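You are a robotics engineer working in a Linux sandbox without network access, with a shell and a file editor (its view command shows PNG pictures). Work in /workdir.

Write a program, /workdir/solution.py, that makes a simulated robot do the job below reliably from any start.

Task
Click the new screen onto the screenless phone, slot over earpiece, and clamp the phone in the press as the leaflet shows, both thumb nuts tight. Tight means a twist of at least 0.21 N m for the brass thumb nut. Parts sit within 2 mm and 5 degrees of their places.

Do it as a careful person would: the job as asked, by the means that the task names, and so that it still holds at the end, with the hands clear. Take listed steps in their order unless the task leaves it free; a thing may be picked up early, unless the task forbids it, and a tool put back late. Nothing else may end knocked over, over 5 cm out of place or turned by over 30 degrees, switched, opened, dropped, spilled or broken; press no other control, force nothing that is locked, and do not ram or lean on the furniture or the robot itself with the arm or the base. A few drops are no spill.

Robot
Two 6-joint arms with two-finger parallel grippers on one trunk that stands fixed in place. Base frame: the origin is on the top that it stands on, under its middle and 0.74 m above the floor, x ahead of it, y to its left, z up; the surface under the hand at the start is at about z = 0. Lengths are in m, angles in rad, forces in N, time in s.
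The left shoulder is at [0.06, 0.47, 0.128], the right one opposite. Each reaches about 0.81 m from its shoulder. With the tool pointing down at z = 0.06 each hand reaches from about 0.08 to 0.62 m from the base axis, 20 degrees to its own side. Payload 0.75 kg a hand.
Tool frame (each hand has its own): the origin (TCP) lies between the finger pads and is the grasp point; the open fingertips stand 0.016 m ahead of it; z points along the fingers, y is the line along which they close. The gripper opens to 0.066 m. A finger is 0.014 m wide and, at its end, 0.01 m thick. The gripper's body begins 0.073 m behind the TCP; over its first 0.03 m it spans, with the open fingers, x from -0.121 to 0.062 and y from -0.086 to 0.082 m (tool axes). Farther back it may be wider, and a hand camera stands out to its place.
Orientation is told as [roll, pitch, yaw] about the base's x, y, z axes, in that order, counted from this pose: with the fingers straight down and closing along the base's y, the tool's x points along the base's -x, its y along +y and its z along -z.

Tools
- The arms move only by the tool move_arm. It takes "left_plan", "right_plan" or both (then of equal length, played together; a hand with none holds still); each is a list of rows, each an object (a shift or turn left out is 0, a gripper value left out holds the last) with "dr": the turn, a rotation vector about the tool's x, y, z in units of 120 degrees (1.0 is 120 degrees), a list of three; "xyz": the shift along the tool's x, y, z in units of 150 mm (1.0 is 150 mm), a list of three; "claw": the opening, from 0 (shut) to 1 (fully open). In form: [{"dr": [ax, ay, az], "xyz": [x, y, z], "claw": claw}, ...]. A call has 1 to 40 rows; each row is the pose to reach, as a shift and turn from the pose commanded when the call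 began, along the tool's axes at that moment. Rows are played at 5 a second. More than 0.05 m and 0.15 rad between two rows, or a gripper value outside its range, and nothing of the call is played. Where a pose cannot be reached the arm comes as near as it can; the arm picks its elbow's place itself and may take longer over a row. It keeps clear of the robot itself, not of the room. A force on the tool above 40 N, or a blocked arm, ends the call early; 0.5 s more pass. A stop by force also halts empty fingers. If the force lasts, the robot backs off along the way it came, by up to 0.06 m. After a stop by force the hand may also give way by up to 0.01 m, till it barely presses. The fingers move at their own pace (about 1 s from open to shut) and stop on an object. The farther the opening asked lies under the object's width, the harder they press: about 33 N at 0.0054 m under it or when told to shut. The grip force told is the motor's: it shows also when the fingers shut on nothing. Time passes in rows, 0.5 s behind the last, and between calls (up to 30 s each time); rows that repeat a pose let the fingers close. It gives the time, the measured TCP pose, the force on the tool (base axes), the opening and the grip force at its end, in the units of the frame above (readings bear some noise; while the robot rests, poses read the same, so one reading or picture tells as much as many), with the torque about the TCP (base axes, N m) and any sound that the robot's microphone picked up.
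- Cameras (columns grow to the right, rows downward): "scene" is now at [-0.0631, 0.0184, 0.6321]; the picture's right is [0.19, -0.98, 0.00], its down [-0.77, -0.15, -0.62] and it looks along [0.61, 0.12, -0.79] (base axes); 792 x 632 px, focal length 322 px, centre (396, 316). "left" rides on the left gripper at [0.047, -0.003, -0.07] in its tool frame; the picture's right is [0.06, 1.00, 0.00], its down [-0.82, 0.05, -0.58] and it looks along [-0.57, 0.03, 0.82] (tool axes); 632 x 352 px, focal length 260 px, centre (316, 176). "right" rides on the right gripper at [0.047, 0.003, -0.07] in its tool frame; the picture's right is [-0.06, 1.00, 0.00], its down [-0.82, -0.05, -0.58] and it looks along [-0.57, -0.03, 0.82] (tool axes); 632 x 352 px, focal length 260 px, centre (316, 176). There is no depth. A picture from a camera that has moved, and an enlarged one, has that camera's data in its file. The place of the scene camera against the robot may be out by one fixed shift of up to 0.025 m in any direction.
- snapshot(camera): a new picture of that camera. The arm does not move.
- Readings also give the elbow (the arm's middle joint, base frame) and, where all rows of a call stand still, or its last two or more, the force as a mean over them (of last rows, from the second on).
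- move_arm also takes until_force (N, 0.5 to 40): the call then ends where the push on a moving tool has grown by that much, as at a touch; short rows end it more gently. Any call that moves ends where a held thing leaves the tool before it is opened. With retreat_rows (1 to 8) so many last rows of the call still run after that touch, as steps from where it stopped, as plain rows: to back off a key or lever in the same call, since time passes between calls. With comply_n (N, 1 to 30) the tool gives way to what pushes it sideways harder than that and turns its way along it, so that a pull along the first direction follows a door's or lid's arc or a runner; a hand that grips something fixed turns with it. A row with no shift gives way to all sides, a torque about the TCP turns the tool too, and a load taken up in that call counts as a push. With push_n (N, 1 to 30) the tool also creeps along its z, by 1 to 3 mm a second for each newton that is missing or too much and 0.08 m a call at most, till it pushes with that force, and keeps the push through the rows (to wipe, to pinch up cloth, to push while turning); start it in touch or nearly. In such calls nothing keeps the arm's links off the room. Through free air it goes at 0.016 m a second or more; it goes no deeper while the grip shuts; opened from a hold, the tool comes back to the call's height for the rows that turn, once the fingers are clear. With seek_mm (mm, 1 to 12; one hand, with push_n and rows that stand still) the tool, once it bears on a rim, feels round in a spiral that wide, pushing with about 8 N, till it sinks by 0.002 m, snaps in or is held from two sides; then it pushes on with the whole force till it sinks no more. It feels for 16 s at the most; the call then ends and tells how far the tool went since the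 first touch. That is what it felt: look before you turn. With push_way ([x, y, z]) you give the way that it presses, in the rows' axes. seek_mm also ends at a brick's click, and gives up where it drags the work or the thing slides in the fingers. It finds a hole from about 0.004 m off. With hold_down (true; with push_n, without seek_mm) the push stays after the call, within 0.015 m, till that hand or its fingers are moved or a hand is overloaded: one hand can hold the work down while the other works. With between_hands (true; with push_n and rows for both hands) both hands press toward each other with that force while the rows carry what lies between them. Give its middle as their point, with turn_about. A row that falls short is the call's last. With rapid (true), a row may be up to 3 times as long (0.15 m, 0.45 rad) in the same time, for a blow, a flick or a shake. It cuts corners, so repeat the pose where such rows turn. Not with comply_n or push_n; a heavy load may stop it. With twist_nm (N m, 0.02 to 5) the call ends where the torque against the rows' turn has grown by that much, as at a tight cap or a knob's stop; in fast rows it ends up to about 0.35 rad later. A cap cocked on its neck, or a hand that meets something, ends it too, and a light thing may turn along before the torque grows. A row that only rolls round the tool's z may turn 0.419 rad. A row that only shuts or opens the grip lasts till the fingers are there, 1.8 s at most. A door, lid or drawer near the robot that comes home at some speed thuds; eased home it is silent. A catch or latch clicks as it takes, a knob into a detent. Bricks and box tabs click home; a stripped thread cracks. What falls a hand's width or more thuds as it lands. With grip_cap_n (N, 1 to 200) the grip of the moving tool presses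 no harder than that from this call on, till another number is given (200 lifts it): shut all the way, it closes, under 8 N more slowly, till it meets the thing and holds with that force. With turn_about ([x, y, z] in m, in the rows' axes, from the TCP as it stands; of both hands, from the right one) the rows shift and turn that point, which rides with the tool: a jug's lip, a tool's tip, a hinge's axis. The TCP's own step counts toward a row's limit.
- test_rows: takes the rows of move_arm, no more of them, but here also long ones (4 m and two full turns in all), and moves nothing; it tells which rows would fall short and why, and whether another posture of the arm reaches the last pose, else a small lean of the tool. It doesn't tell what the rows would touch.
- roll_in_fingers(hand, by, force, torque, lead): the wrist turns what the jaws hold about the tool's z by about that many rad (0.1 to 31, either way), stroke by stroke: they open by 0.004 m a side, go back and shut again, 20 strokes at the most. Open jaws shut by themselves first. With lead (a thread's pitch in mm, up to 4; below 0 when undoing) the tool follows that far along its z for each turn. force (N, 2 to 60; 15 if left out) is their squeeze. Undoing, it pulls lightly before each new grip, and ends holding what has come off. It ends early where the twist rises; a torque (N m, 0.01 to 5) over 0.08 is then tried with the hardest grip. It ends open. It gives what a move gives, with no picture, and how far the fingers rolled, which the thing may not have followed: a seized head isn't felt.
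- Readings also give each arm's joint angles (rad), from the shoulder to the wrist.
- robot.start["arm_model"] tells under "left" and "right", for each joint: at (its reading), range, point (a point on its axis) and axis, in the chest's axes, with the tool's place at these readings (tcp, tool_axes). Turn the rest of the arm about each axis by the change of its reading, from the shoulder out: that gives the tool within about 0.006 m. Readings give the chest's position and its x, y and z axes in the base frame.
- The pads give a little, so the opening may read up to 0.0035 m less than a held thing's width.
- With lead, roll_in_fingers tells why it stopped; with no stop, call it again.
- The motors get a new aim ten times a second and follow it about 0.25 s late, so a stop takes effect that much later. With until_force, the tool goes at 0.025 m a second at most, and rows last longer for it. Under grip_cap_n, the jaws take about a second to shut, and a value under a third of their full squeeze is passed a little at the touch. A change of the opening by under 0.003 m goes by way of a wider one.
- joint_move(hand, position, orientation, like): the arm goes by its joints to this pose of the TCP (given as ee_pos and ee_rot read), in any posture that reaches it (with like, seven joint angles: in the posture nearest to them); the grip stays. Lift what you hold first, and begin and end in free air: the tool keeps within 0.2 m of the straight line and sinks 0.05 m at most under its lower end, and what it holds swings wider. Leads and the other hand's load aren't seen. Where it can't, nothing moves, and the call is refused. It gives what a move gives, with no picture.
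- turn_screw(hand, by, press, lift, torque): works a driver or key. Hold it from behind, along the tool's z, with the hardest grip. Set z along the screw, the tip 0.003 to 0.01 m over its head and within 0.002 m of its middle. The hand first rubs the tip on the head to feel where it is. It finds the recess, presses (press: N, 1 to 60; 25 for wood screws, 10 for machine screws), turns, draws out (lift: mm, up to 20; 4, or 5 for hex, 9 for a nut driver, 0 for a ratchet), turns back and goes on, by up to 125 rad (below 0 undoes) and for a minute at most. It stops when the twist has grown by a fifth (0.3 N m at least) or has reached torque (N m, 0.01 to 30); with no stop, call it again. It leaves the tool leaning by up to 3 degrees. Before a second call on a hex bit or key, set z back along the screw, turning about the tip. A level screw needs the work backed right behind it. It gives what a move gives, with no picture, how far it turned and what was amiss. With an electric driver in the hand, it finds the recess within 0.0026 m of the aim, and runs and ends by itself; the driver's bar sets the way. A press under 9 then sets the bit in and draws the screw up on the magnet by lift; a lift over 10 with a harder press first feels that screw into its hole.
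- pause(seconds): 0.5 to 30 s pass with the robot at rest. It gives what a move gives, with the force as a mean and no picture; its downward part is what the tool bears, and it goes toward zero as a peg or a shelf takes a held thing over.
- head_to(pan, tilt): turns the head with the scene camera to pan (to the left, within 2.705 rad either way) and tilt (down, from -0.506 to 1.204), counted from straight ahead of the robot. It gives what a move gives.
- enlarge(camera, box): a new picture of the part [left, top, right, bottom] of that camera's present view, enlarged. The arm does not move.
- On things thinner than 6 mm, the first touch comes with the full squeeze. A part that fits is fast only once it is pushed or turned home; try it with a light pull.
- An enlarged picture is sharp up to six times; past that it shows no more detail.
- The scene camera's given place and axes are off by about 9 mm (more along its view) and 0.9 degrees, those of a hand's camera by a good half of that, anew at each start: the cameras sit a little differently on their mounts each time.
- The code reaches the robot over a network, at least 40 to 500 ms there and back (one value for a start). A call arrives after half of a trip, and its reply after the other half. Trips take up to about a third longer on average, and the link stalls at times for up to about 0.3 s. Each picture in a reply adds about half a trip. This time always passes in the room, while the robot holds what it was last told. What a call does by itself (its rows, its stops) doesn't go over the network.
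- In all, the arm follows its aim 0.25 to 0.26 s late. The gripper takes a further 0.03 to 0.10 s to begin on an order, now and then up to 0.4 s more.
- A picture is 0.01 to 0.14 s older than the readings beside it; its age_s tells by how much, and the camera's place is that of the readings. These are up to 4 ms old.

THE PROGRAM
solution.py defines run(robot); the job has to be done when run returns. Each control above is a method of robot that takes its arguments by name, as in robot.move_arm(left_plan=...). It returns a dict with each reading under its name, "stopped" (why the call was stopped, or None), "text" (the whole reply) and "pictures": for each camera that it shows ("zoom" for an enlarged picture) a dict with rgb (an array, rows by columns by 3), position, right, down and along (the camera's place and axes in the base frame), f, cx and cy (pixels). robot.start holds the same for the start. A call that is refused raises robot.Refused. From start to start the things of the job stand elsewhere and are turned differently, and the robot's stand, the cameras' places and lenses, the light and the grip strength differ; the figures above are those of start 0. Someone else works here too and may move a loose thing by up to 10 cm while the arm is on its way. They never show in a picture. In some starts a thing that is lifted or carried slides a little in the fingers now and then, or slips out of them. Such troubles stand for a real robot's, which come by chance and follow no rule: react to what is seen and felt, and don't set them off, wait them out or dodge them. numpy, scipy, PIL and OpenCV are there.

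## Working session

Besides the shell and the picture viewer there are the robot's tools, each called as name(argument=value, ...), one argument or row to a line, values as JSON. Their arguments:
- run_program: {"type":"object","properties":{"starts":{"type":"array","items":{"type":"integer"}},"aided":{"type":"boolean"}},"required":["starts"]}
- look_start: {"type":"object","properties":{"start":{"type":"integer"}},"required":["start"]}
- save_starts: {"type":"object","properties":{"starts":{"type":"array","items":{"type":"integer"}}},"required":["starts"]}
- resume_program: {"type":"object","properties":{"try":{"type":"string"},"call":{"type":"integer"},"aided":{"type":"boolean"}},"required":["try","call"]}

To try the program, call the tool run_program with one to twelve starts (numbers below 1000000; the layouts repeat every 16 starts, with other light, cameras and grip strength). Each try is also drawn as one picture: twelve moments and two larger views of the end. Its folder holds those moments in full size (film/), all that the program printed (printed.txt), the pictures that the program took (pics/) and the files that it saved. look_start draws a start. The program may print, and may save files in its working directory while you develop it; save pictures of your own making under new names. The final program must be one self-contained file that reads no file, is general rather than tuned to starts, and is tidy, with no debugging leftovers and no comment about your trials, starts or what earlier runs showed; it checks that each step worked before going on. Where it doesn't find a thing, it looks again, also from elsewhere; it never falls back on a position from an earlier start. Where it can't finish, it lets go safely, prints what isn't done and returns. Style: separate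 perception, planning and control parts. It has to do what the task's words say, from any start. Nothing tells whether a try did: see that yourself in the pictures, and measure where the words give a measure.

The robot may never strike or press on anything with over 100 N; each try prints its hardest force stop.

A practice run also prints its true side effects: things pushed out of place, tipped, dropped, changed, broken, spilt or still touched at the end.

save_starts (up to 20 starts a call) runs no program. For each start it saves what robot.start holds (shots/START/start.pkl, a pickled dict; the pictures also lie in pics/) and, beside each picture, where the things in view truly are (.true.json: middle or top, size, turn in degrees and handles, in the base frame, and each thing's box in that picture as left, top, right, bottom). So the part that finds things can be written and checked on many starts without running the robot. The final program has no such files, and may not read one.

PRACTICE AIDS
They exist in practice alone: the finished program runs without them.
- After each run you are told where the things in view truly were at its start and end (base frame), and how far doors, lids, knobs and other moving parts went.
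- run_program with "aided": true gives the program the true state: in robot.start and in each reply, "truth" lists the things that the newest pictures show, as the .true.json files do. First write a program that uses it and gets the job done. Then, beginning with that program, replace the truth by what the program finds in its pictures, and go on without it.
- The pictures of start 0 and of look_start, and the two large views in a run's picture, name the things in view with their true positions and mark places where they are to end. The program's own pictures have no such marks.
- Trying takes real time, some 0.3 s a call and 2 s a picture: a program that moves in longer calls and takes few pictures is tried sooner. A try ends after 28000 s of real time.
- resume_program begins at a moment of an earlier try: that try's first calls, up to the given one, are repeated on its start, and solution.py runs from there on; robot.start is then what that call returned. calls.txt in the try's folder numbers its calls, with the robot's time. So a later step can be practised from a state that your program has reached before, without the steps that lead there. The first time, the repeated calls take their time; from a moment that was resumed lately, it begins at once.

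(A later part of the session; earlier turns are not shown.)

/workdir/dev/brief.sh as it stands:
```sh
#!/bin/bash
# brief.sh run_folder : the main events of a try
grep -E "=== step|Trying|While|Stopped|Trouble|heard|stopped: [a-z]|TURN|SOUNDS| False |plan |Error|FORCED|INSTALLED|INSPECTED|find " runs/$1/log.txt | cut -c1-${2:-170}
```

```bash
cd /workdir; cat src/g_job.py
```

```text
# =============================================================================
# The job
# =============================================================================

def offset_from(seat, part):
    """How a part lies against the nearest of the poses that are as good as its seat."""
    return min((between(T, part.world) for T in alike(part, seat)), key=lambda off: abs(off[5]))


def is_near(part, seat):
    off = offset_from(seat, part)
    return norm(off[:2]) < 10 * MM and norm(off[3:]) < 15 * DEG


def sits(part, seat):
    off = offset_from(seat, part)
    level = norm(off[3:5]) < (2 if part.shape.symmetry else 8) * DEG
    return level and norm(off[:2]) < 1.6 * MM and off[2] < 2 * MM and (abs(off[5]) < 3 * DEG or not part.shape.symmetry)


class Handler:
    """Picks parts up and puts them down, with one arm at a time."""

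    ATTEMPTS = 16
    CARRY_HEIGHT = 48 * MM
    SPOTS = [(0.3, 0.3), (0.3, -0.3), (0.14, 0.2), (0.14, -0.2), (0.44, 0.16), (0.44, -0.16), (0.24, 0.0),
             (0.44, 0.44), (0.44, -0.44), (0.0, 0.24), (0.0, -0.24)]

    def __init__(self, arms, bench, planner):
        self.arms, self.bench, self.planner = arms, bench, planner

    def make_room_for(self, arm):
        for other in self.arms:
            if other is not arm:
                other.park()

    def locate(self, part):
        """Find a part anew: with the arms out of the way, else from above where it was last, else all over the bench."""
        bench = self.bench
        self.make_room_for(None)
        bench.new_overview()
        if bench.find(part, fallen=True):
            return
        for x, y in [part.world[:2, 3]] + self.SPOTS:
            for arm, place in self.planner.lookouts(x, y):
                self.make_room_for(arm)
                arm.travel(place, claw=1.0)
                if bench.find(part, arm.picture(), (x - 0.13, x + 0.13, y - 0.13, y + 0.13), fallen=True):
                    return
        raise Trouble('the %s is not to be seen' % part.name)

    # ----- picking up -----

    def look_at_loose(self, arm, part, wide):
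        demand(self.bench.sight_part(arm, part, wide), 'the %s is not where it was' % part.name)

    def pick(self, part, move):
        arm = move.arm
        part.local = move.source
        over = (22 * MM if is_upset(part) else part.shape.top - apply(move.grasp, TIP_CORNERS)[:, 2].min()) + 7 * MM
        across = (part.world @ move.grasp)[:3, 1]
        along = np.cross(across, (0, 0, 1)) / np.hypot(*across[:2])
        up = np.cross(along, across)

        def target(height):
            return shifted(part.world @ move.grasp, height * up)

        def bring_to(height, sideways, upward, tries):
            scales = np.array([along * (0.3 if part.shape.symmetry else 1), across, up * sideways / upward])

            def miss(q):
                T = arm.true_pose(q)
                return np.r_[scales @ apply(T - target(height), FINGER_TIP), between(target(0), T)[3:] * (0.11, 0.04, 0.04)]
            arm.settle(miss, lambda m: np.abs(m).max() < sideways, tries)

        self.make_room_for(arm)
        arm.travel(raised(target(0), 60 * MM), claw=opening_for(part) / FULL_GAP)
        self.look_at_loose(arm, part, wide=True)
        arm.go(target(over))
        self.look_at_loose(arm, part, wide=False)
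        bring_to(over, max((opening_for(part) - part.shape.width) / 2 - 2.2 * MM, 1.3 * MM) / 1.5, 4 * MM, 5)
        last = 1.5 * MM * move.scrapes
        arm.go(target(last), stride=5 * MM)
        demand((arm.hand.world - target(last))[2, 3] < 4.5 * MM, 'the fingers find no room beside the %s' % part.name)
        bring_to(last, 1.8 * MM, (1.5 if move.scrapes else 1) * MM, 3)
        if move.scrapes:
            arm.sink((arm.hand.world - target(0))[2, 3] + 2 * MM, rest=False)
        arm.grip(0)
        demand(self.holds(arm, part), 'the fingers missed the %s' % part.name)
        part.attach(arm.hand)
        arm.load = HANDLING[part.name].weight

    @staticmethod
    def holds(arm, part):
        return -5 * MM < arm.gap - part.shape.width < 2 * MM

    @staticmethod
    def overhang(part):
        """How far the fingertips reach below a held part."""
        return -apply(inv(part.local), TIP_CORNERS)[:, 2].min()

    def carry(self, arm, part, *places):
        """Take a held part by way of poses: low over the bench, and above the studs."""
        points = np.vstack([apply(part.local, cloud(part.shape, 15 * MM)), FINGER_TIP, *arm.hand.shape.corners])

        def lack(T):
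            x, y, z = apply(inv(self.bench.press.world) @ T, points).T
            away = np.hypot(np.maximum(np.abs(x) - STUD_X, 0), y)
            return (np.clip(STUD_TOP + 50 * MM - away, self.CARRY_HEIGHT, STUD_TOP + 14 * MM) - z).max()

        arm.travel(*(place @ inv(part.local) for place in places), lack=lack)

    # ----- putting down -----

    def look_at_held(self, arm, part, wide=False):
        demand(self.holds(arm, part), 'the %s slipped' % part.name)
        demand(self.bench.sight_stack(arm, part, wide), 'the %s is not to be seen in the hand' % part.name)

    def look_at_placed(self, arm, part, wide=False):
        demand(self.bench.sight_stack(arm, part, wide), 'the %s is not to be seen in the press' % part.name)

    def bring_over(self, arm, part, entry):
        """Bring a held part over its place in the press. The grip is checked before the part passes the studs."""
        def hand(height, beside=0.0):
            return shifted(entry(), (beside, 0, height)) @ inv(part.local)

        if norm(between(entry(), part.world) * (1, 1, 0, 0.05, 0.05, 0.05)) < 15 * MM:
            arm.go(raised(arm.hand.world, max(entry()[2, 3] - part.world[2, 3], 0) + 8 * MM))
        else:
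            self.carry(arm, part, *self.planner.staging(arm, part, raised(entry(), max(55 * MM - entry()[2, 3], 0))))
            demand(self.holds(arm, part) and self.bench.sight_held(arm, part), 'the %s slipped' % part.name)
            arm.go(hand(14 * MM, (part.world - entry())[0, 3]), hand(14 * MM))
        self.look_at_held(arm, part, wide=True)
        arm.go(hand(4 * MM))

    def line_up(self, arm, part, entry):
        """Hold the part a little above its entry, so that sinking by the shoulder brings it there."""
        ends = np.array([[-0.42, 0, 0], [0.42, 0, 0]]) * part.shape.length * (part.shape.symmetry > 0)

        def miss(q):
            held = arm.true_pose(q) @ part.local
            above = held[2, 3] - entry()[2, 3]
            off = apply(arm.true_pose(arm.by_shoulder(q, -above)) @ part.local, ends) - apply(entry(), ends)
            return np.r_[off[:, :2].ravel(), 0.3 * (above - 4 * MM), 0.03 * held[:2, 2]]

        def within(share):
            return lambda m: max(norm(m[:2]), norm(m[2:4]), *np.abs(m[4:])) < share * HANDLING[part.name].play

        for lap in range(4):
            arm.settle(miss, within(1.0 if lap else 1.3), 6)
            self.look_at_held(arm, part)
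            if within(1.15 + 0.1 * lap)(miss(arm.q)):
                return
        demand(within(2)(miss(arm.q)), 'the %s does not line up' % part.name)

    def enter(self, arm, part, entry, end):
        """Start a held part into its guide, if it has one, on its way down to the pose end()."""
        ends = [[-0.42 * part.shape.length, 0, 0], [0.42 * part.shape.length, 0, 0]]
        for _ in range(3):
            self.line_up(arm, part, entry)
            for most in (12 * MM, 5 * MM):
                arm.sink(min(part.world[2, 3] - end()[2, 3] + 0.5 * MM, most))
                if (entry() - end())[2, 3] < 3 * MM:
                    return
                self.look_at_held(arm, part)
                if apply(part.world, ends)[:, 2].max() < entry()[2, 3] - 1.5 * MM:
                    return
            arm.go(raised(entry(), 4 * MM) @ inv(part.local))
        raise Trouble('the %s does not go in' % part.name)

    def slide_down(self, arm, part, end):
        """Lower a part along its guide. Where it binds, set it straight and go on."""
        def miss(q):
            off = between(end(), arm.true_pose(q) @ part.local)
            return np.r_[off[:2], 0.05 * off[3:]]

        for attempt in range(4):
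            if part.world[2, 3] < end()[2, 3] + 2.5 * MM:
                return
            if attempt:
                arm.follow([arm.q], 30 * MM)
                self.look_at_held(arm, part)
                arm.settle(miss, lambda m: np.abs(m).max() < 0.6 * MM, 3)
            arm.go(raised(end(), -0.5 * MM) @ inv(part.local), stride=6 * MM)

    @staticmethod
    def let_go(arm, part):
        part.attach(None)
        arm.grip(arm.gap + 7 * MM)
        arm.load = 0.0
        arm.go(raised(arm.hand.world, 35 * MM))

    def place(self, arm, part, seat):
        """Put a held part in the press, as far down as the fingertips can follow it."""
        sizes = HANDLING[part.name]

        def no_lower_than(height):
            return raised(seat(), max(height, sizes.ledge + 1 * MM + self.overhang(part)) - sizes.seat)

        entry, end = partial(no_lower_than, sizes.entry), partial(no_lower_than, sizes.seat)
        self.bring_over(arm, part, entry)
        self.enter(arm, part, entry, end)
        self.slide_down(arm, part, end)
        self.let_go(arm, part)
        part.local = raised(part.local, max(sizes.seat - part.world[2, 3], -10 * MM))
        self.look_at_placed(arm, part)

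    def set_down(self, arm, part, place):
        """Lay a held part on the bench."""
        place = raised(place, max(-apply(place @ inv(part.local), TIP_CORNERS)[:, 2].min(), -2 * MM))
        self.carry(arm, part, raised(place, 15 * MM))
        arm.go(place @ inv(part.local), stride=4 * MM)
        self.let_go(arm, part)

    def back_out(self, part, source):
        """After a trouble: put the part back if it is still held, and leave the hands empty."""
        for arm in self.arms:
            if part.rides_on(arm.hand) and arm.gap > 10 * MM:
                try:
                    self.set_down(arm, part, source)
                except Trouble as trouble:
                    print('While putting the %s back: %s.' % (part.name, trouble))
        self.bench.forget(part)
        for arm in self.arms:
            arm.load = 0.0
            if not arm.parked:
                arm.grip(max(opening_for(part), arm.gap))

    # ----- pressing -----

    def press_on(self, part, along, done=lambda: False):
        """Press on a part in the press with shut fingers, harder and harder until done() holds."""
        arm, T = self.planner.touch(part, along, 0)
        self.make_room_for(arm)
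        arm.travel(raised(T, 15 * MM), claw=0.0)
        self.look_at_placed(arm, part)
        arm.go(raised(T, 3 * MM))
        arm.settle(lambda q: (arm.true_pose(q) - T)[:2, 3], lambda m: norm(m) < 3 * MM, 2)
        for depth in (10 * MM, 13 * MM):
            arm.sink(depth, rest=False)
            if done():
                break
        arm.go(raised(T, 30 * MM))
        self.look_at_placed(arm, part)

    def press_home(self, part, seat):
        """Press on the higher end of a slab that hangs on the studs. Tells whether the part sits then."""
        for _ in range(2 if part.shape.length > 2 * STUD_X else 0):
            if sits(part, seat) or norm((part.world - seat)[:2, 3]) > 3 * MM or part.world[2, 3] > STUD_TOP - 5 * MM:
                break
            self.press_on(part, 45 * MM * np.clip(part.world[2, 0] / (2 * DEG), -1, 1))
        return sits(part, seat)

    # ----- parts that have gone astray -----

    def inspect(self, part, seat):
        """Take a close look at a part that has been found anew."""
        arm, T = self.planner.touch(part, 0, 0)
        self.make_room_for(arm)
        arm.travel(raised(T, 40 * MM), claw=opening_for(part) / FULL_GAP)
        seen = self.bench.sight_fallen(arm, part)
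        demand(seen or not is_near(part, seat), 'the %s is not to be seen in the press' % part.name)

    def drag(self, part, arm, T, shift):
        """Drag a part by pressing on its middle with shut fingers."""
        self.make_room_for(arm)
        arm.travel(raised(T, 25 * MM), claw=0.0)
        arm.go(raised(T, 3 * MM + 10 * MM * tilt_of(part.world)))
        arm.wipe(shift * (1 + 12 * MM / norm(shift)), 2.5 + HANDLING[part.name].weight)
        arm.go(raised(arm.hand.world, 30 * MM))

    # ----- whole moves -----

    def put_aside(self, part, move):
        demand(move is not None, 'the %s is out of reach' % part.name)
        self.pick(part, move)
        self.set_down(move.arm, part, move.goal)

    def attempt(self, part, seat, missed):
        """One try at bringing a part to its seat, or into a state from which it gets there. Tells whether it sits."""
        goals = alike(part, seat())
        move = None if is_upset(part) else self.planner.best(part, goals, avoid=missed)
        hard = move is None or len(missed) >= (1 if tilt_of(part.world) > 2 * DEG else 2)
        drag = self.planner.drag(part, goals) if hard and part.shape.symmetry and not self.lies_well(part, move) else None
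        if drag is not None:
            missed.clear()
            self.drag(part, *drag)
        elif move is not None:
            missed.append(move.source @ move.grasp)
            self.pick(part, move)
            missed.clear()
            turn = inv(seat()) @ move.goal
            self.place(move.arm, part, lambda: seat() @ turn)
            return self.press_home(part, seat())
        else:
            self.put_aside(part, self.planner.tipping(part) if is_upset(part) else self.planner.relay(part, goals))
        self.bench.forget(part)
        return False

    def lies_well(self, part, move):
        """Whether a part can be taken as it lies, though no arm reaches both it and its seat."""
        return move is None and self.planner.best(part, [part.world]) is not None and tilt_of(part.world) < 2 * DEG

    def install(self, part, seat):
        """Bring a part to the pose seat(). After a trouble, begin again from wherever it has got to."""
        missed = []
        for _ in range(self.ATTEMPTS):
            lost = part not in self.bench.known
            if lost:
                self.locate(part)
            source = part.world
            try:
                if lost:
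                    self.inspect(part, seat())
                if self.press_home(part, seat()) or self.attempt(part, seat, missed):
                    self.bench.stack.append(part)
                    return
            except Trouble as trouble:
                print('Trying again: %s.' % trouble)
                self.back_out(part, source)
        raise Trouble('the %s does not come to its place' % part.name)


class Turner:
    """Runs the nuts down their studs and tightens them, by strokes of the wrist."""

    STROKE, LAP, STEP, FINE_STEP = 4.7, 0.8, 0.27, 0.08
    WRIST_STIFFNESS, WRIST_PLAY = 8.5, 0.006
    BEARING, TIGHT, FIRM = 0.17, 0.28, 0.345
    ROOM, SEEN_DOWN = 0.35 * MM, 2.0 * MM
    OPENING = 38 * MM

    def __init__(self, bench, planner, handler):
        self.bench, self.planner, self.handler = bench, planner, handler

    def on_stud(self, k, height):
        return level_over(self.bench.press, height) @ pose((k * STUD_X, 0, 0))

    def stand_upright(self, nut, height):
        nut.local = self.on_stud(np.sign(apply(inv(self.bench.press.world), nut.world[:3, 3])[0]), height)

    def seen_height(self, arm, nut):
        """How high the pictures show a nut above the plate."""
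        counted = nut.local
        for _ in range(3):
            if self.bench.sight_nut(arm, nut):
                height, nut.local = nut.world[2, 3] - PLATE_TOP, counted
                return height
            arm.go(raised(arm.hand.world, 12 * MM) @ pose(turn=(0, 0, 0.4)))
        raise Trouble('a nut is not on its stud')

    def centre_on(self, arm, nut, tolerance):
        """Set the wrist's own axis on the nut's, however the wrist is rolled."""
        goal = apply(self.planner.turner(nut)[1], (0, 0, 13 * MM))

        def miss(q):
            T = arm.true_pose(q * (np.arange(6) != ROLL))
            return np.r_[(apply(T, (0, 0, 13 * MM)) - goal) * (1, 1, 0.5), 0.04 * T[:2, 2]]

        arm.settle(miss, lambda m: np.abs(m).max() < tolerance, 4)

    def go_to(self, nut, look):
        """Bring open fingers round a nut on its stud."""
        arm, T = self.planner.turner(nut)
        if norm((arm.hand.world - T)[:3, 3]) > 5 * MM:
            self.handler.make_room_for(arm)
            arm.travel(raised(T, 25 * MM), claw=40 * MM / FULL_GAP)
            if look:
                self.seen_height(arm, nut)
            arm.go(raised(T, 20 * MM), T, stride=7 * MM)
        self.centre_on(arm, nut, 0.9 * MM)
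        return arm

    def take_hold(self, arm, nut):
        arm.grip(0)
        demand(self.handler.holds(arm, nut), 'the fingers missed a nut')

    def twist(self, arm):
        """The twist on the nut, from the wrist's reading and from how far it trails its aim."""
        return (arm.reply[arm.side + '_torque'][2] + self.WRIST_STIFFNESS * (arm.roll_lag - self.WRIST_PLAY)) / 2

    def spin(self, arm, nut, angle):
        """Turn a free nut, clockwise or back. Tells whether it ran all the way."""
        count = int(np.ceil(abs(angle) / self.STROKE))
        end, free = angle / count / 2, True
        for _ in range(count):
            if free:
                arm.roll_to(-end, self.OPENING)
                self.centre_on(arm, nut, 1.3 * MM)
                self.take_hold(arm, nut)
                free = arm.roll_to(end, twist_nm=0.2)
                nut.local = raised(nut.local, -(arm.wound + end) * THREAD_LEAD)
        arm.roll_to(0, self.OPENING)
        return free

    def run_down(self, nut):
        """Run a nut that lies on its thread down until it is just short of the plate."""
        start = HANDLING['nut'].seat
        self.stand_upright(nut, start if nut.world[2, 3] > start - 2 * MM else nut.world[2, 3])
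        for lap in range(4):
            arm = self.go_to(nut, look=not lap)
            free = self.spin(arm, nut, max(nut.world[2, 3] - PLATE_TOP - self.ROOM, 0.1 * MM) / THREAD_LEAD)
            height = self.seen_height(arm, nut)
            if height < self.SEEN_DOWN:
                self.stand_upright(nut, PLATE_TOP + self.ROOM)
                return
            self.stand_upright(nut, PLATE_TOP + height - 1 * MM)
            if not free:
                self.spin(self.go_to(nut, look=False), nut, -np.pi)
        raise Trouble('a nut does not run down')

    def turn_on(self, nut, angle, look):
        """Turn a nut on in steps, and in fine ones once it bears. Gives the greatest twist."""
        arm = self.go_to(nut, look)
        aim, most = -angle / 2, 0.0
        arm.roll_to(aim)
        self.take_hold(arm, nut)
        while most < self.FIRM and aim < angle / 2 + (0.5 if most > self.BEARING else -0.1):
            aim += self.FINE_STEP if most > self.BEARING else self.STEP
            arm.roll_to(aim)
            most = max(most, self.twist(arm))
        if most > self.BEARING:
            arm.roll_to(arm.wound)
        arm.grip(self.OPENING)
        return most

    def tighten(self, nuts):
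        """Turn the nuts by turns, so that the plate stays level, until each withstands the twist after the other."""
        tight, look = 0, False
        for visit in range(30):
            try:
                twist = self.turn_on(nuts[visit % 2], self.LAP * (1 if visit < 10 else 2), look or visit % 8 > 5)
                tight, look = tight + 1 if twist > self.TIGHT else 0, False
            except Trouble as trouble:
                print('Trying again: %s.' % trouble)
                self.handler.make_room_for(None)
                tight, look = 0, True
            if tight == 3:
                return
        raise Trouble('a nut does not come tight')


class Job:
    """The steps of the leaflet."""

    def __init__(self, robot):
        self.robot, self.sounds = robot, []
        self.arms = [Arm(robot, side, self.sounds) for side in ('left', 'right')]
        self.bench = Bench(robot, self.arms)
        self.planner = Planner(self.bench, self.arms)
        self.handler = Handler(self.arms, self.bench, self.planner)
        self.turner = Turner(self.bench, self.planner, self.handler)

    def get_ready(self):
        bench = self.bench
        self.handler.make_room_for(None)
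        bench.survey()
        x, y = bench.press.world[:2, 3]
        for arm, beside, height in [(self.arms[0], 0.13, 0.16), (self.arms[1], -0.13, 0.16), (self.arms[0], 0.09, 0.2)]:
            self.handler.make_room_for(arm)
            arm.travel(flat(x, y + beside, height, -np.sign(beside) * np.pi / 2) @ DOWN)
            if bench.align_with_arm(arm):
                return
        raise Trouble('the hand cameras do not find the press')

    def lay_on(self, part, below, turn=0.0):
        self.handler.install(part, lambda: level_over(below, HANDLING[part.name].seat) @ flat(0, 0, 0, turn))

    def fit_mould(self):
        self.lay_on(self.bench.mould, self.bench.press)

    def fit_phone(self):
        """The earpiece goes to the left, as on the leaflet."""
        mould = self.bench.mould
        self.lay_on(self.bench.phone, mould, 0 if np.sin(yaw_of(mould.world)) < 0 else np.pi)

    def lay_screen(self):
        self.lay_on(self.bench.screen, self.bench.phone)

    def clicked(self):
        return [sound for sound in self.sounds if sound in ('snap', 'pop')][-1:] == ['snap']

    def click_screen(self):
        screen = self.bench.screen
        for _ in range(3):
            try:
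                for along in (0, 35 * MM, -35 * MM):
                    self.handler.press_on(screen, along, self.clicked)
                    if self.clicked():
                        return
            except Trouble as trouble:
                print('While pressing on the screen: %s.' % trouble)
            if self.clicked():
                return
            print('Trying again: the screen does not click.')
            self.bench.forget(screen)
            self.lay_screen()
        raise Trouble('the screen does not click')

    def fit_pad(self):
        self.lay_on(self.bench.pad, self.bench.press)

    def fit_plate(self):
        self.lay_on(self.bench.plate, self.bench.press)

    def pair_nuts(self):
        """Each nut with the stud that it is brought to most easily."""
        for nut in self.bench.nuts:
            if nut not in self.bench.known:
                self.handler.locate(nut)

        def cost(nut, k):
            move = self.planner.best(nut, alike(nut, self.turner.on_stud(k, HANDLING['nut'].seat)))
            return 20 if move is None else move.cost

        return min((list(zip(self.bench.nuts, sides)) for sides in ((1, -1), (-1, 1))),
                   key=lambda pairs: sum(cost(*pair) for pair in pairs))

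    def fit_nut(self, nut, k):
        for _ in range(3):
            self.handler.install(nut, lambda: self.turner.on_stud(k, HANDLING['nut'].seat))
            try:
                return self.turner.run_down(nut)
            except Trouble as trouble:
                print('Trying again: %s.' % trouble)
                self.handler.back_out(nut, nut.world)
        raise Trouble('a nut does not run down')

    def fit_nuts(self):
        for nut, k in self.pair_nuts():
            self.fit_nut(nut, k)

    def tighten_nuts(self):
        self.turner.tighten([body for body in reversed(self.bench.stack) if body in self.bench.nuts])
        demand(self.clicked(), 'the screen has come loose')

    def steps(self):
        return [('look at the bench', self.get_ready), ('put the mould on the studs', self.fit_mould),
                ('lay the phone in the mould', self.fit_phone), ('lay the screen on the phone', self.lay_screen),
                ('click the screen on', self.click_screen), ('lay the pad on', self.fit_pad),
                ('lay the plate on', self.fit_plate), ('run the nuts down', self.fit_nuts),
                ('tighten the nuts', self.tighten_nuts)]

    def withdraw(self):
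        """Open the fingers and take the hands away."""
        for arm in self.arms:
            try:
                if not arm.parked:
                    arm.grip(max(arm.gap + 7 * MM, 40 * MM))
                arm.park()
            except Trouble as trouble:
                print('While withdrawing: %s.' % trouble)


def run(robot):
    job = Job(robot)
    steps = job.steps()
    for k, (_, step) in enumerate(steps):
        try:
            step()
        except Trouble as trouble:
            print('Stopped: %s. Not done: %s.' % (trouble, ', '.join(name for name, _ in steps[k:])))
            break
    job.withdraw()
```

```bash
cd /workdir; for s in 13 14; do echo "--- $s"; dev/brief.sh 038_start$s 150; done
```

```text
--- 13
[  0    3s] === step 0 look at the bench
[  5   24s] find mould True (101.8 230.6 8.0 | -4.1 -3.9 29.1) f.mould:1.00/227
[  6   30s] find plate True (361.3 268.8 11.1 | 0.5 -0.1 74.5) f.plate:0.99/152
[  7   39s] find pad True (281.8 290.7 11.4 | 0.2 -0.1 74.4) f.pad:0.98/152
[  8   57s] find screen True (243.3 -234.1 16.8 | 0.1 -0.2 -76.8) f.screen:1.00/156
[  9   65s] find phone True (161.4 -255.3 13.6 | 0.1 -0.2 -76.8) f.phone:1.00/222
[  9   66s] find nut False (0.0 0.0 0.0 | 0.0 0.0 0.0) f.phone:1.00/222
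[  9   66s] find nut False (0.0 0.0 0.0 | 0.0 0.0 0.0) f.phone:1.00/222
[ 11   78s] === step 1 put the mould on the studs
[ 11   78s] plan mould ('0.46', 'left', 'grasp', '(4.0 0.0 12.8 | 0.0 0.0 0.0)', 'goal', '(272.7 14.3 14.0 | 0.0 0.0 -90.8)')
[ 34  151s] === step 2 lay the phone in the mould
[ 34  152s] plan phone ('0.68', 'right', 'grasp', '(-4.0 0.0 11.3 | 0.0 0.0 180.0)', 'goal', '(272.8 14.4 22.0 | 0.0 0.0 -91.0)')
[ 89  289s] Trying again: the phone does not go in.
[ 98  334s] find phone True (147.5 -250.8 13.0 | -0.3 0.5 -76.4) f.phone:1.00/222
[101  360s] plan phone ('0.59', 'right', 'grasp', '(-4.0 0.0 11.3 | 0.0 0.0 180.0)', 'goal', '(272.0 13.5 22.0 | 0.0 0.0 -90.8)')
[135  476s] === step 3 lay the screen on the phone
[135  476s] plan screen ('0.65', 'right', 'grasp', '(-4.0 0.0 9.3 | 0.0 0.0 180.0)', 'goal', '(271.9 13.3 28.5 | 0.0 0.0 -90.7)')
[164  557s] === step 4 click the screen on
[171  582s]     move_arm stopped: None ['heard: snap']
[174  588s] === step 5 lay the pad on
[174  588s] plan pad ('0.48', 'left', 'grasp', '(4.0 0.0 12.3 | 0.0 0.0 0.0)', 'goal', '(272.7 14.3 29.5 | 0.0 0.0 -90.8)')
[201  666s] === step 6 lay the plate on
[201  666s] plan plate ('0.50', 'left', 'grasp', '(4.0 0.0 13.3 | 0.0 0.0 0.0)', 'goal', '(272.7 14.3 37.5 | 0.0 0.0 -90.8)')
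[223  728s] === step 7 run the nuts down
[226  739s] find nut False (0.0 0.0 0.0 | 0.0 0.0 0.0) c.press:0.77/64 c.mould:0.62/8 c.pad:1.00/24 c.plate:0.93/69 f.press:0.84/159 f.mould:0.90/70 f
[228  750s] find nut False (0.0 0.0 0.0 | 0.0 0.0 0.0) 
[230  763s] find nut False (0.0 0.0 0.0 | 0.0 0.0 0.0) 
[234  780s] find nut False (0.0 0.0 0.0 | 0.0 0.0 0.0) 
[236  791s] find nut False (0.0 0.0 0.0 | 0.0 0.0 0.0) 
[240  828s] find nut False (0.0 0.0 0.0 | 0.0 0.0 0.0) c.nut:0.53/96
[242  843s] find nut False (0.0 0.0 0.0 | 0.0 0.0 0.0) c.nut:0.53/96
[246  855s] find nut False (0.0 0.0 0.0 | 0.0 0.0 0.0) c.nut:0.53/96
[248  862s] find nut False (0.0 0.0 0.0 | 0.0 0.0 0.0) c.nut:0.53/96
[252  876s] find nut True (398.0 52.2 0.7 | -0.2 0.2 -0.0) c.nut:0.45/82
[255  883s] find nut False (0.0 0.0 0.0 | 0.0 0.0 0.0) c.nut:0.45/82
[257  891s] find nut False (0.0 0.0 0.0 | 0.0 0.0 0.0) 
[259  901s] find nut False (0.0 0.0 0.0 | 0.0 0.0 0.0) 
[263  916s] find nut False (0.0 0.0 0.0 | 0.0 0.0 0.0) 
[265  925s] find nut False (0.0 0.0 0.0 | 0.0 0.0 0.0) 
[269  940s] find nut False (0.0 0.0 0.0 | 0.0 0.0 0.0) 
[271  947s] find nut False (0.0 0.0 0.0 | 0.0 0.0 0.0) 
[275  963s] find nut False (0.0 0.0 0.0 | 0.0 0.0 0.0) 
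[277  971s] find nut False (0.0 0.0 0.0 | 0.0 0.0 0.0) 
[281 1003s] find nut False (0.0 0.0 0.0 | 0.0 0.0 0.0) c.nut:0.44/96
[283 1031s] find nut False (0.0 0.0 0.0 | 0.0 0.0 0.0) c.nut:0.28/96
[287 1075s] find nut True (522.0 -58.5 3.4 | 0.0 -0.1 -0.0) c.nut:0.51/43
[287 1075s] plan nut ('0.44', 'left', 'grasp', '(-1.4 0.0 18.5 | 0.0 -5.0 0.0)', 'goal', '(273.8 98.2 55.3 | 0.0 0.0 -60.8)')
[287 1075s] plan nut ('4.19', 'right', 'grasp', '(-7.9 0.0 20.1 | 0.0 -30.0 0.0)', 'goal', '(271.5 -69.7 55.3 | 0.0 0.0 59.2)')
[287 1075s] plan nut ('1.28', 'left', 'grasp', '(-4.1 0.0 19.5 | 0.0 -15.0 0.0)', 'goal', '(271.5 -69.7 55.3 | 0.0 0.0 -75.8)')
[287 1075s] plan nut ('4.20', 'right', 'grasp', '(-7.9 0.0 20.1 | 0.0 -30.0 0.0)', 'goal', '(273.8 98.2 55.3 | 0.0 0.0 74.2)')
[287 1076s] plan nut ('0.44', 'left', 'grasp', '(-1.4 0.0 18.5 | 0.0 -5.0 0.0)', 'goal', '(273.8 98.2 55.3 | 0.0 0.0 -60.8)')
[341 1218s]     move_arm stopped: None ['heard: pop']
[344 1224s] plan nut ('4.19', 'right', 'grasp', '(-7.9 0.0 20.1 | 0.0 -30.0 0.0)', 'goal', '(271.5 -69.7 55.3 | 0.0 0.0 59.2)')
[350 1241s] part nut False {} hand moved (0.00 0.00 0.00 | 0.00 0.00 0.00) err (1.14 9.04 0.02 | 4.29 7.06 -2.61)
[350 1241s] Trying again: the nut is not where it was.
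[356 1277s] find nut False (522.0 -58.5 3.4 | -0.0 -0.1 30.0) f.nut:0.10/41
[358 1309s] find nut False (522.0 -58.5 3.4 | -0.0 -0.1 30.0) c.nut:0.38/96
[360 1363s] find nut False (522.0 -58.5 3.4 | -0.0 -0.1 30.0) c.nut:0.33/101
[364 1392s] find nut False (522.0 -58.5 3.4 | -0.0 -0.1 30.0) 
[366 1405s] find nut False (522.0 -58.5 3.4 | -0.0 -0.1 30.0) 
[370 1424s] find nut False (522.0 -58.5 3.4 | -0.0 -0.1 30.0) 
[372 1436s] find nut False (522.0 -58.5 3.4 | -0.0 -0.1 30.0) 
[376 1452s] find nut False (522.0 -58.5 3.4 | -0.0 -0.1 30.0) 
[378 1461s] find nut False (522.0 -58.5 3.4 | -0.0 -0.1 30.0) 
[382 1477s] find nut False (522.0 -58.5 3.4 | -0.0 -0.1 30.0) 
[384 1487s] find nut False (522.0 -58.5 3.4 | -0.0 -0.1 30.0) 
[388 1501s] find nut False (522.0 -58.5 3.4 | -0.0 -0.1 30.0) 
[390 1506s] find nut False (522.0 -58.5 3.4 | -0.0 -0.1 30.0) 
[394 1538s] find nut False (522.0 -58.5 3.4 | -0.0 -0.1 30.0) c.nut:0.51/33
[396 1580s] find nut False (522.0 -58.5 3.4 | -0.0 -0.1 30.0) c.nut:0.72/23
[400 1613s] find nut True (363.8 -5.7 1.4 | 0.0 1.5 0.0) c.nut:0.60/80
[405 1634s] stack nut False {} hand moved (0.00 0.00 0.00 | 0.00 0.00 0.00) err (-6.06 -0.07 -1.93 | 4.97 -0.84 0.10)
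[405 1634s] plan nut ('0.84', 'right', 'grasp', '(-2.7 0.0 19.1 | 0.0 -10.0 0.0)', 'goal', '(271.5 -69.7 55.3 | 0.0 0.0 59.2)')
[457 1768s]     move_arm stopped: None ['heard: snap']
[460 1774s] === step 8 tighten the nuts
[469 1787s]     move_arm stopped: None ['heard: pop']
[476 1799s] TURN 1 (0.8, False) 0.26 z 47.85
[482 1813s]     move_arm stopped: None ['heard: snap']
[483 1815s]     move_arm stopped: None ['heard: pop']
[484 1817s]     move_arm stopped: None ['heard: snap']
[492 1835s] TURN 0 (0.8, False) 0.41 z 47.86
[507 1865s] TURN 1 (0.8, False) 0.42 z 47.85
[522 1888s] TURN 0 (0.8, False) 0.38 z 47.86
[525 1892s] SOUNDS ['snap', 'pop', 'snap', 'pop', 'snap', 'pop', 'snap'] calls 525 real 1892
--- 14
[  0    3s] === step 0 look at the bench
[  5   19s] find mould True (198.8 209.6 6.3 | -2.6 -4.0 42.0) f.mould:1.00/190
[  6   24s] find plate True (435.9 275.7 10.3 | 0.8 0.2 102.1) f.plate:1.00/130
[  8   42s] find pad True (349.2 254.9 17.1 | -6.1 1.2 101.3) f.pad:0.70/152
[  9   58s] find screen True (287.5 -348.9 17.7 | -0.3 -0.4 -94.8) f.screen:1.00/156
[ 10   66s] find phone True (203.9 -343.7 15.0 | -0.2 -0.4 -94.8) f.phone:1.00/222
[ 11   70s] find nut True (224.1 -138.5 -0.5 | -0.2 0.2 -0.0) f.nut:0.99/80
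[ 12   74s] find nut True (342.5 -193.4 -1.8 | 0.3 2.3 0.0) f.nut:0.92/81
[ 14   85s] === step 1 put the mould on the studs
[ 14   85s] plan mould ('1.81', 'left', 'grasp', '(-0.2 0.0 14.5 | 0.0 -15.0 0.0)', 'goal', '(322.2 -35.8 14.0 | 0.0 0.0 -89.9)')
[ 40  157s] === step 2 lay the phone in the mould
[ 40  157s] plan phone ('0.37', 'right', 'grasp', '(-4.0 0.0 11.3 | 0.0 0.0 180.0)', 'goal', '(322.4 -35.9 22.0 | 0.0 0.0 -89.9)')
[ 65  231s] === step 3 lay the screen on the phone
[ 65  232s] plan screen ('0.45', 'right', 'grasp', '(-4.0 0.0 9.3 | 0.0 0.0 180.0)', 'goal', '(322.3 -36.4 28.5 | 0.0 0.0 -89.9)')
[ 87  276s] === step 4 click the screen on
[ 92  288s]     move_arm stopped: None ['heard: snap']
[ 95  294s] === step 5 lay the pad on
[ 95  295s] plan pad ('1.62', 'left', 'grasp', '(-0.2 0.0 14.0 | 0.0 -15.0 0.0)', 'goal', '(322.2 -35.8 29.5 | 0.0 0.0 -89.9)')
[130  413s] === step 6 lay the plate on
[130  413s] plan plate ('2.54', 'left', 'grasp', '(-0.2 0.0 15.0 | 0.0 -15.0 0.0)', 'goal', '(322.2 -35.8 37.5 | 0.0 0.0 -89.9)')
[155  488s] === step 7 run the nuts down
[155  488s] plan nut ('1.24', 'right', 'grasp', '(-4.1 0.0 19.5 | 0.0 -15.0 0.0)', 'goal', '(322.0 48.2 55.3 | 0.0 0.0 60.1)')
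[155  489s] plan nut ('0.35', 'right', 'grasp', '(0.0 0.0 17.8 | 0.0 0.0 0.0)', 'goal', '(322.3 -119.8 55.3 | 0.0 0.0 60.1)')
[155  489s] plan nut ('0.06', 'right', 'grasp', '(0.0 0.0 17.8 | 0.0 0.0 0.0)', 'goal', '(322.3 -119.8 55.3 | 0.0 0.0 60.1)')
[155  489s] plan nut ('1.47', 'right', 'grasp', '(-4.1 0.0 19.6 | 0.0 -15.0 0.0)', 'goal', '(322.0 48.2 55.3 | 0.0 0.0 60.1)')
[155  490s] plan nut ('0.06', 'right', 'grasp', '(0.0 0.0 17.8 | 0.0 0.0 0.0)', 'goal', '(322.3 -119.8 55.3 | 0.0 0.0 60.1)')
[213  666s] plan nut ('1.47', 'right', 'grasp', '(-4.1 0.0 19.6 | 0.0 -15.0 0.0)', 'goal', '(322.0 48.2 55.3 | 0.0 0.0 60.1)')
[222  689s]     move_arm stopped: stopped in row 9 (right hand): the held thing left the tool; the commanded pose is now the measured one ['stopped in
[223  690s] Trying again: the right arm was stopped in row 9 (right hand): the held thing left the tool.
[228  712s] find nut False (308.5 -161.6 77.8 | -0.5 0.4 69.3) f.nut:0.00/102
[230  731s] find nut True (372.5 -213.4 16.1 | 179.8 -0.9 0.0) c.nut:0.98/101
[250  833s] find nut True (200.0 -152.8 21.6 | 90.9 0.1 -13.6) f.nut:0.35/102
[267  876s] find nut True (164.2 -151.1 0.4 | 0.4 0.5 0.0) f.nut:0.99/82
[270  889s] plan nut ('1.24', 'right', 'grasp', '(-4.1 0.0 19.5 | 0.0 -15.0 0.0)', 'goal', '(322.0 48.2 55.3 | 0.0 0.0 60.1)')
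[331 1042s] === step 8 tighten the nuts
[335 1049s]     move_arm stopped: None ['heard: pop']
[338 1054s] TURN 1 (0.8, False) 0.04 z 47.85
[348 1073s] TURN 0 (0.8, False) 0.03 z 47.84
[354 1087s]     move_arm stopped: None ['heard: snap']
[355 1088s]     move_arm stopped: None ['heard: pop']
[356 1090s]     move_arm stopped: None ['heard: snap']
[357 1091s]     move_arm stopped: None ['heard: pop']
[358 1092s] TURN 1 (0.8, False) 0.06 z 47.85
[369 1112s]     move_arm stopped: None ['heard: snap']
[369 1112s] TURN 0 (0.8, False) 0.08 z 47.84
[382 1134s] TURN 1 (0.8, False) 0.46 z 47.85
[391 1153s] TURN 0 (0.8, False) 0.45 z 47.84
[402 1173s] TURN 1 (0.8, True) 0.48 z 47.85
[405 1180s] SOUNDS ['snap', 'pop', 'snap', 'pop', 'snap', 'pop', 'snap'] calls 405 real 1180
```

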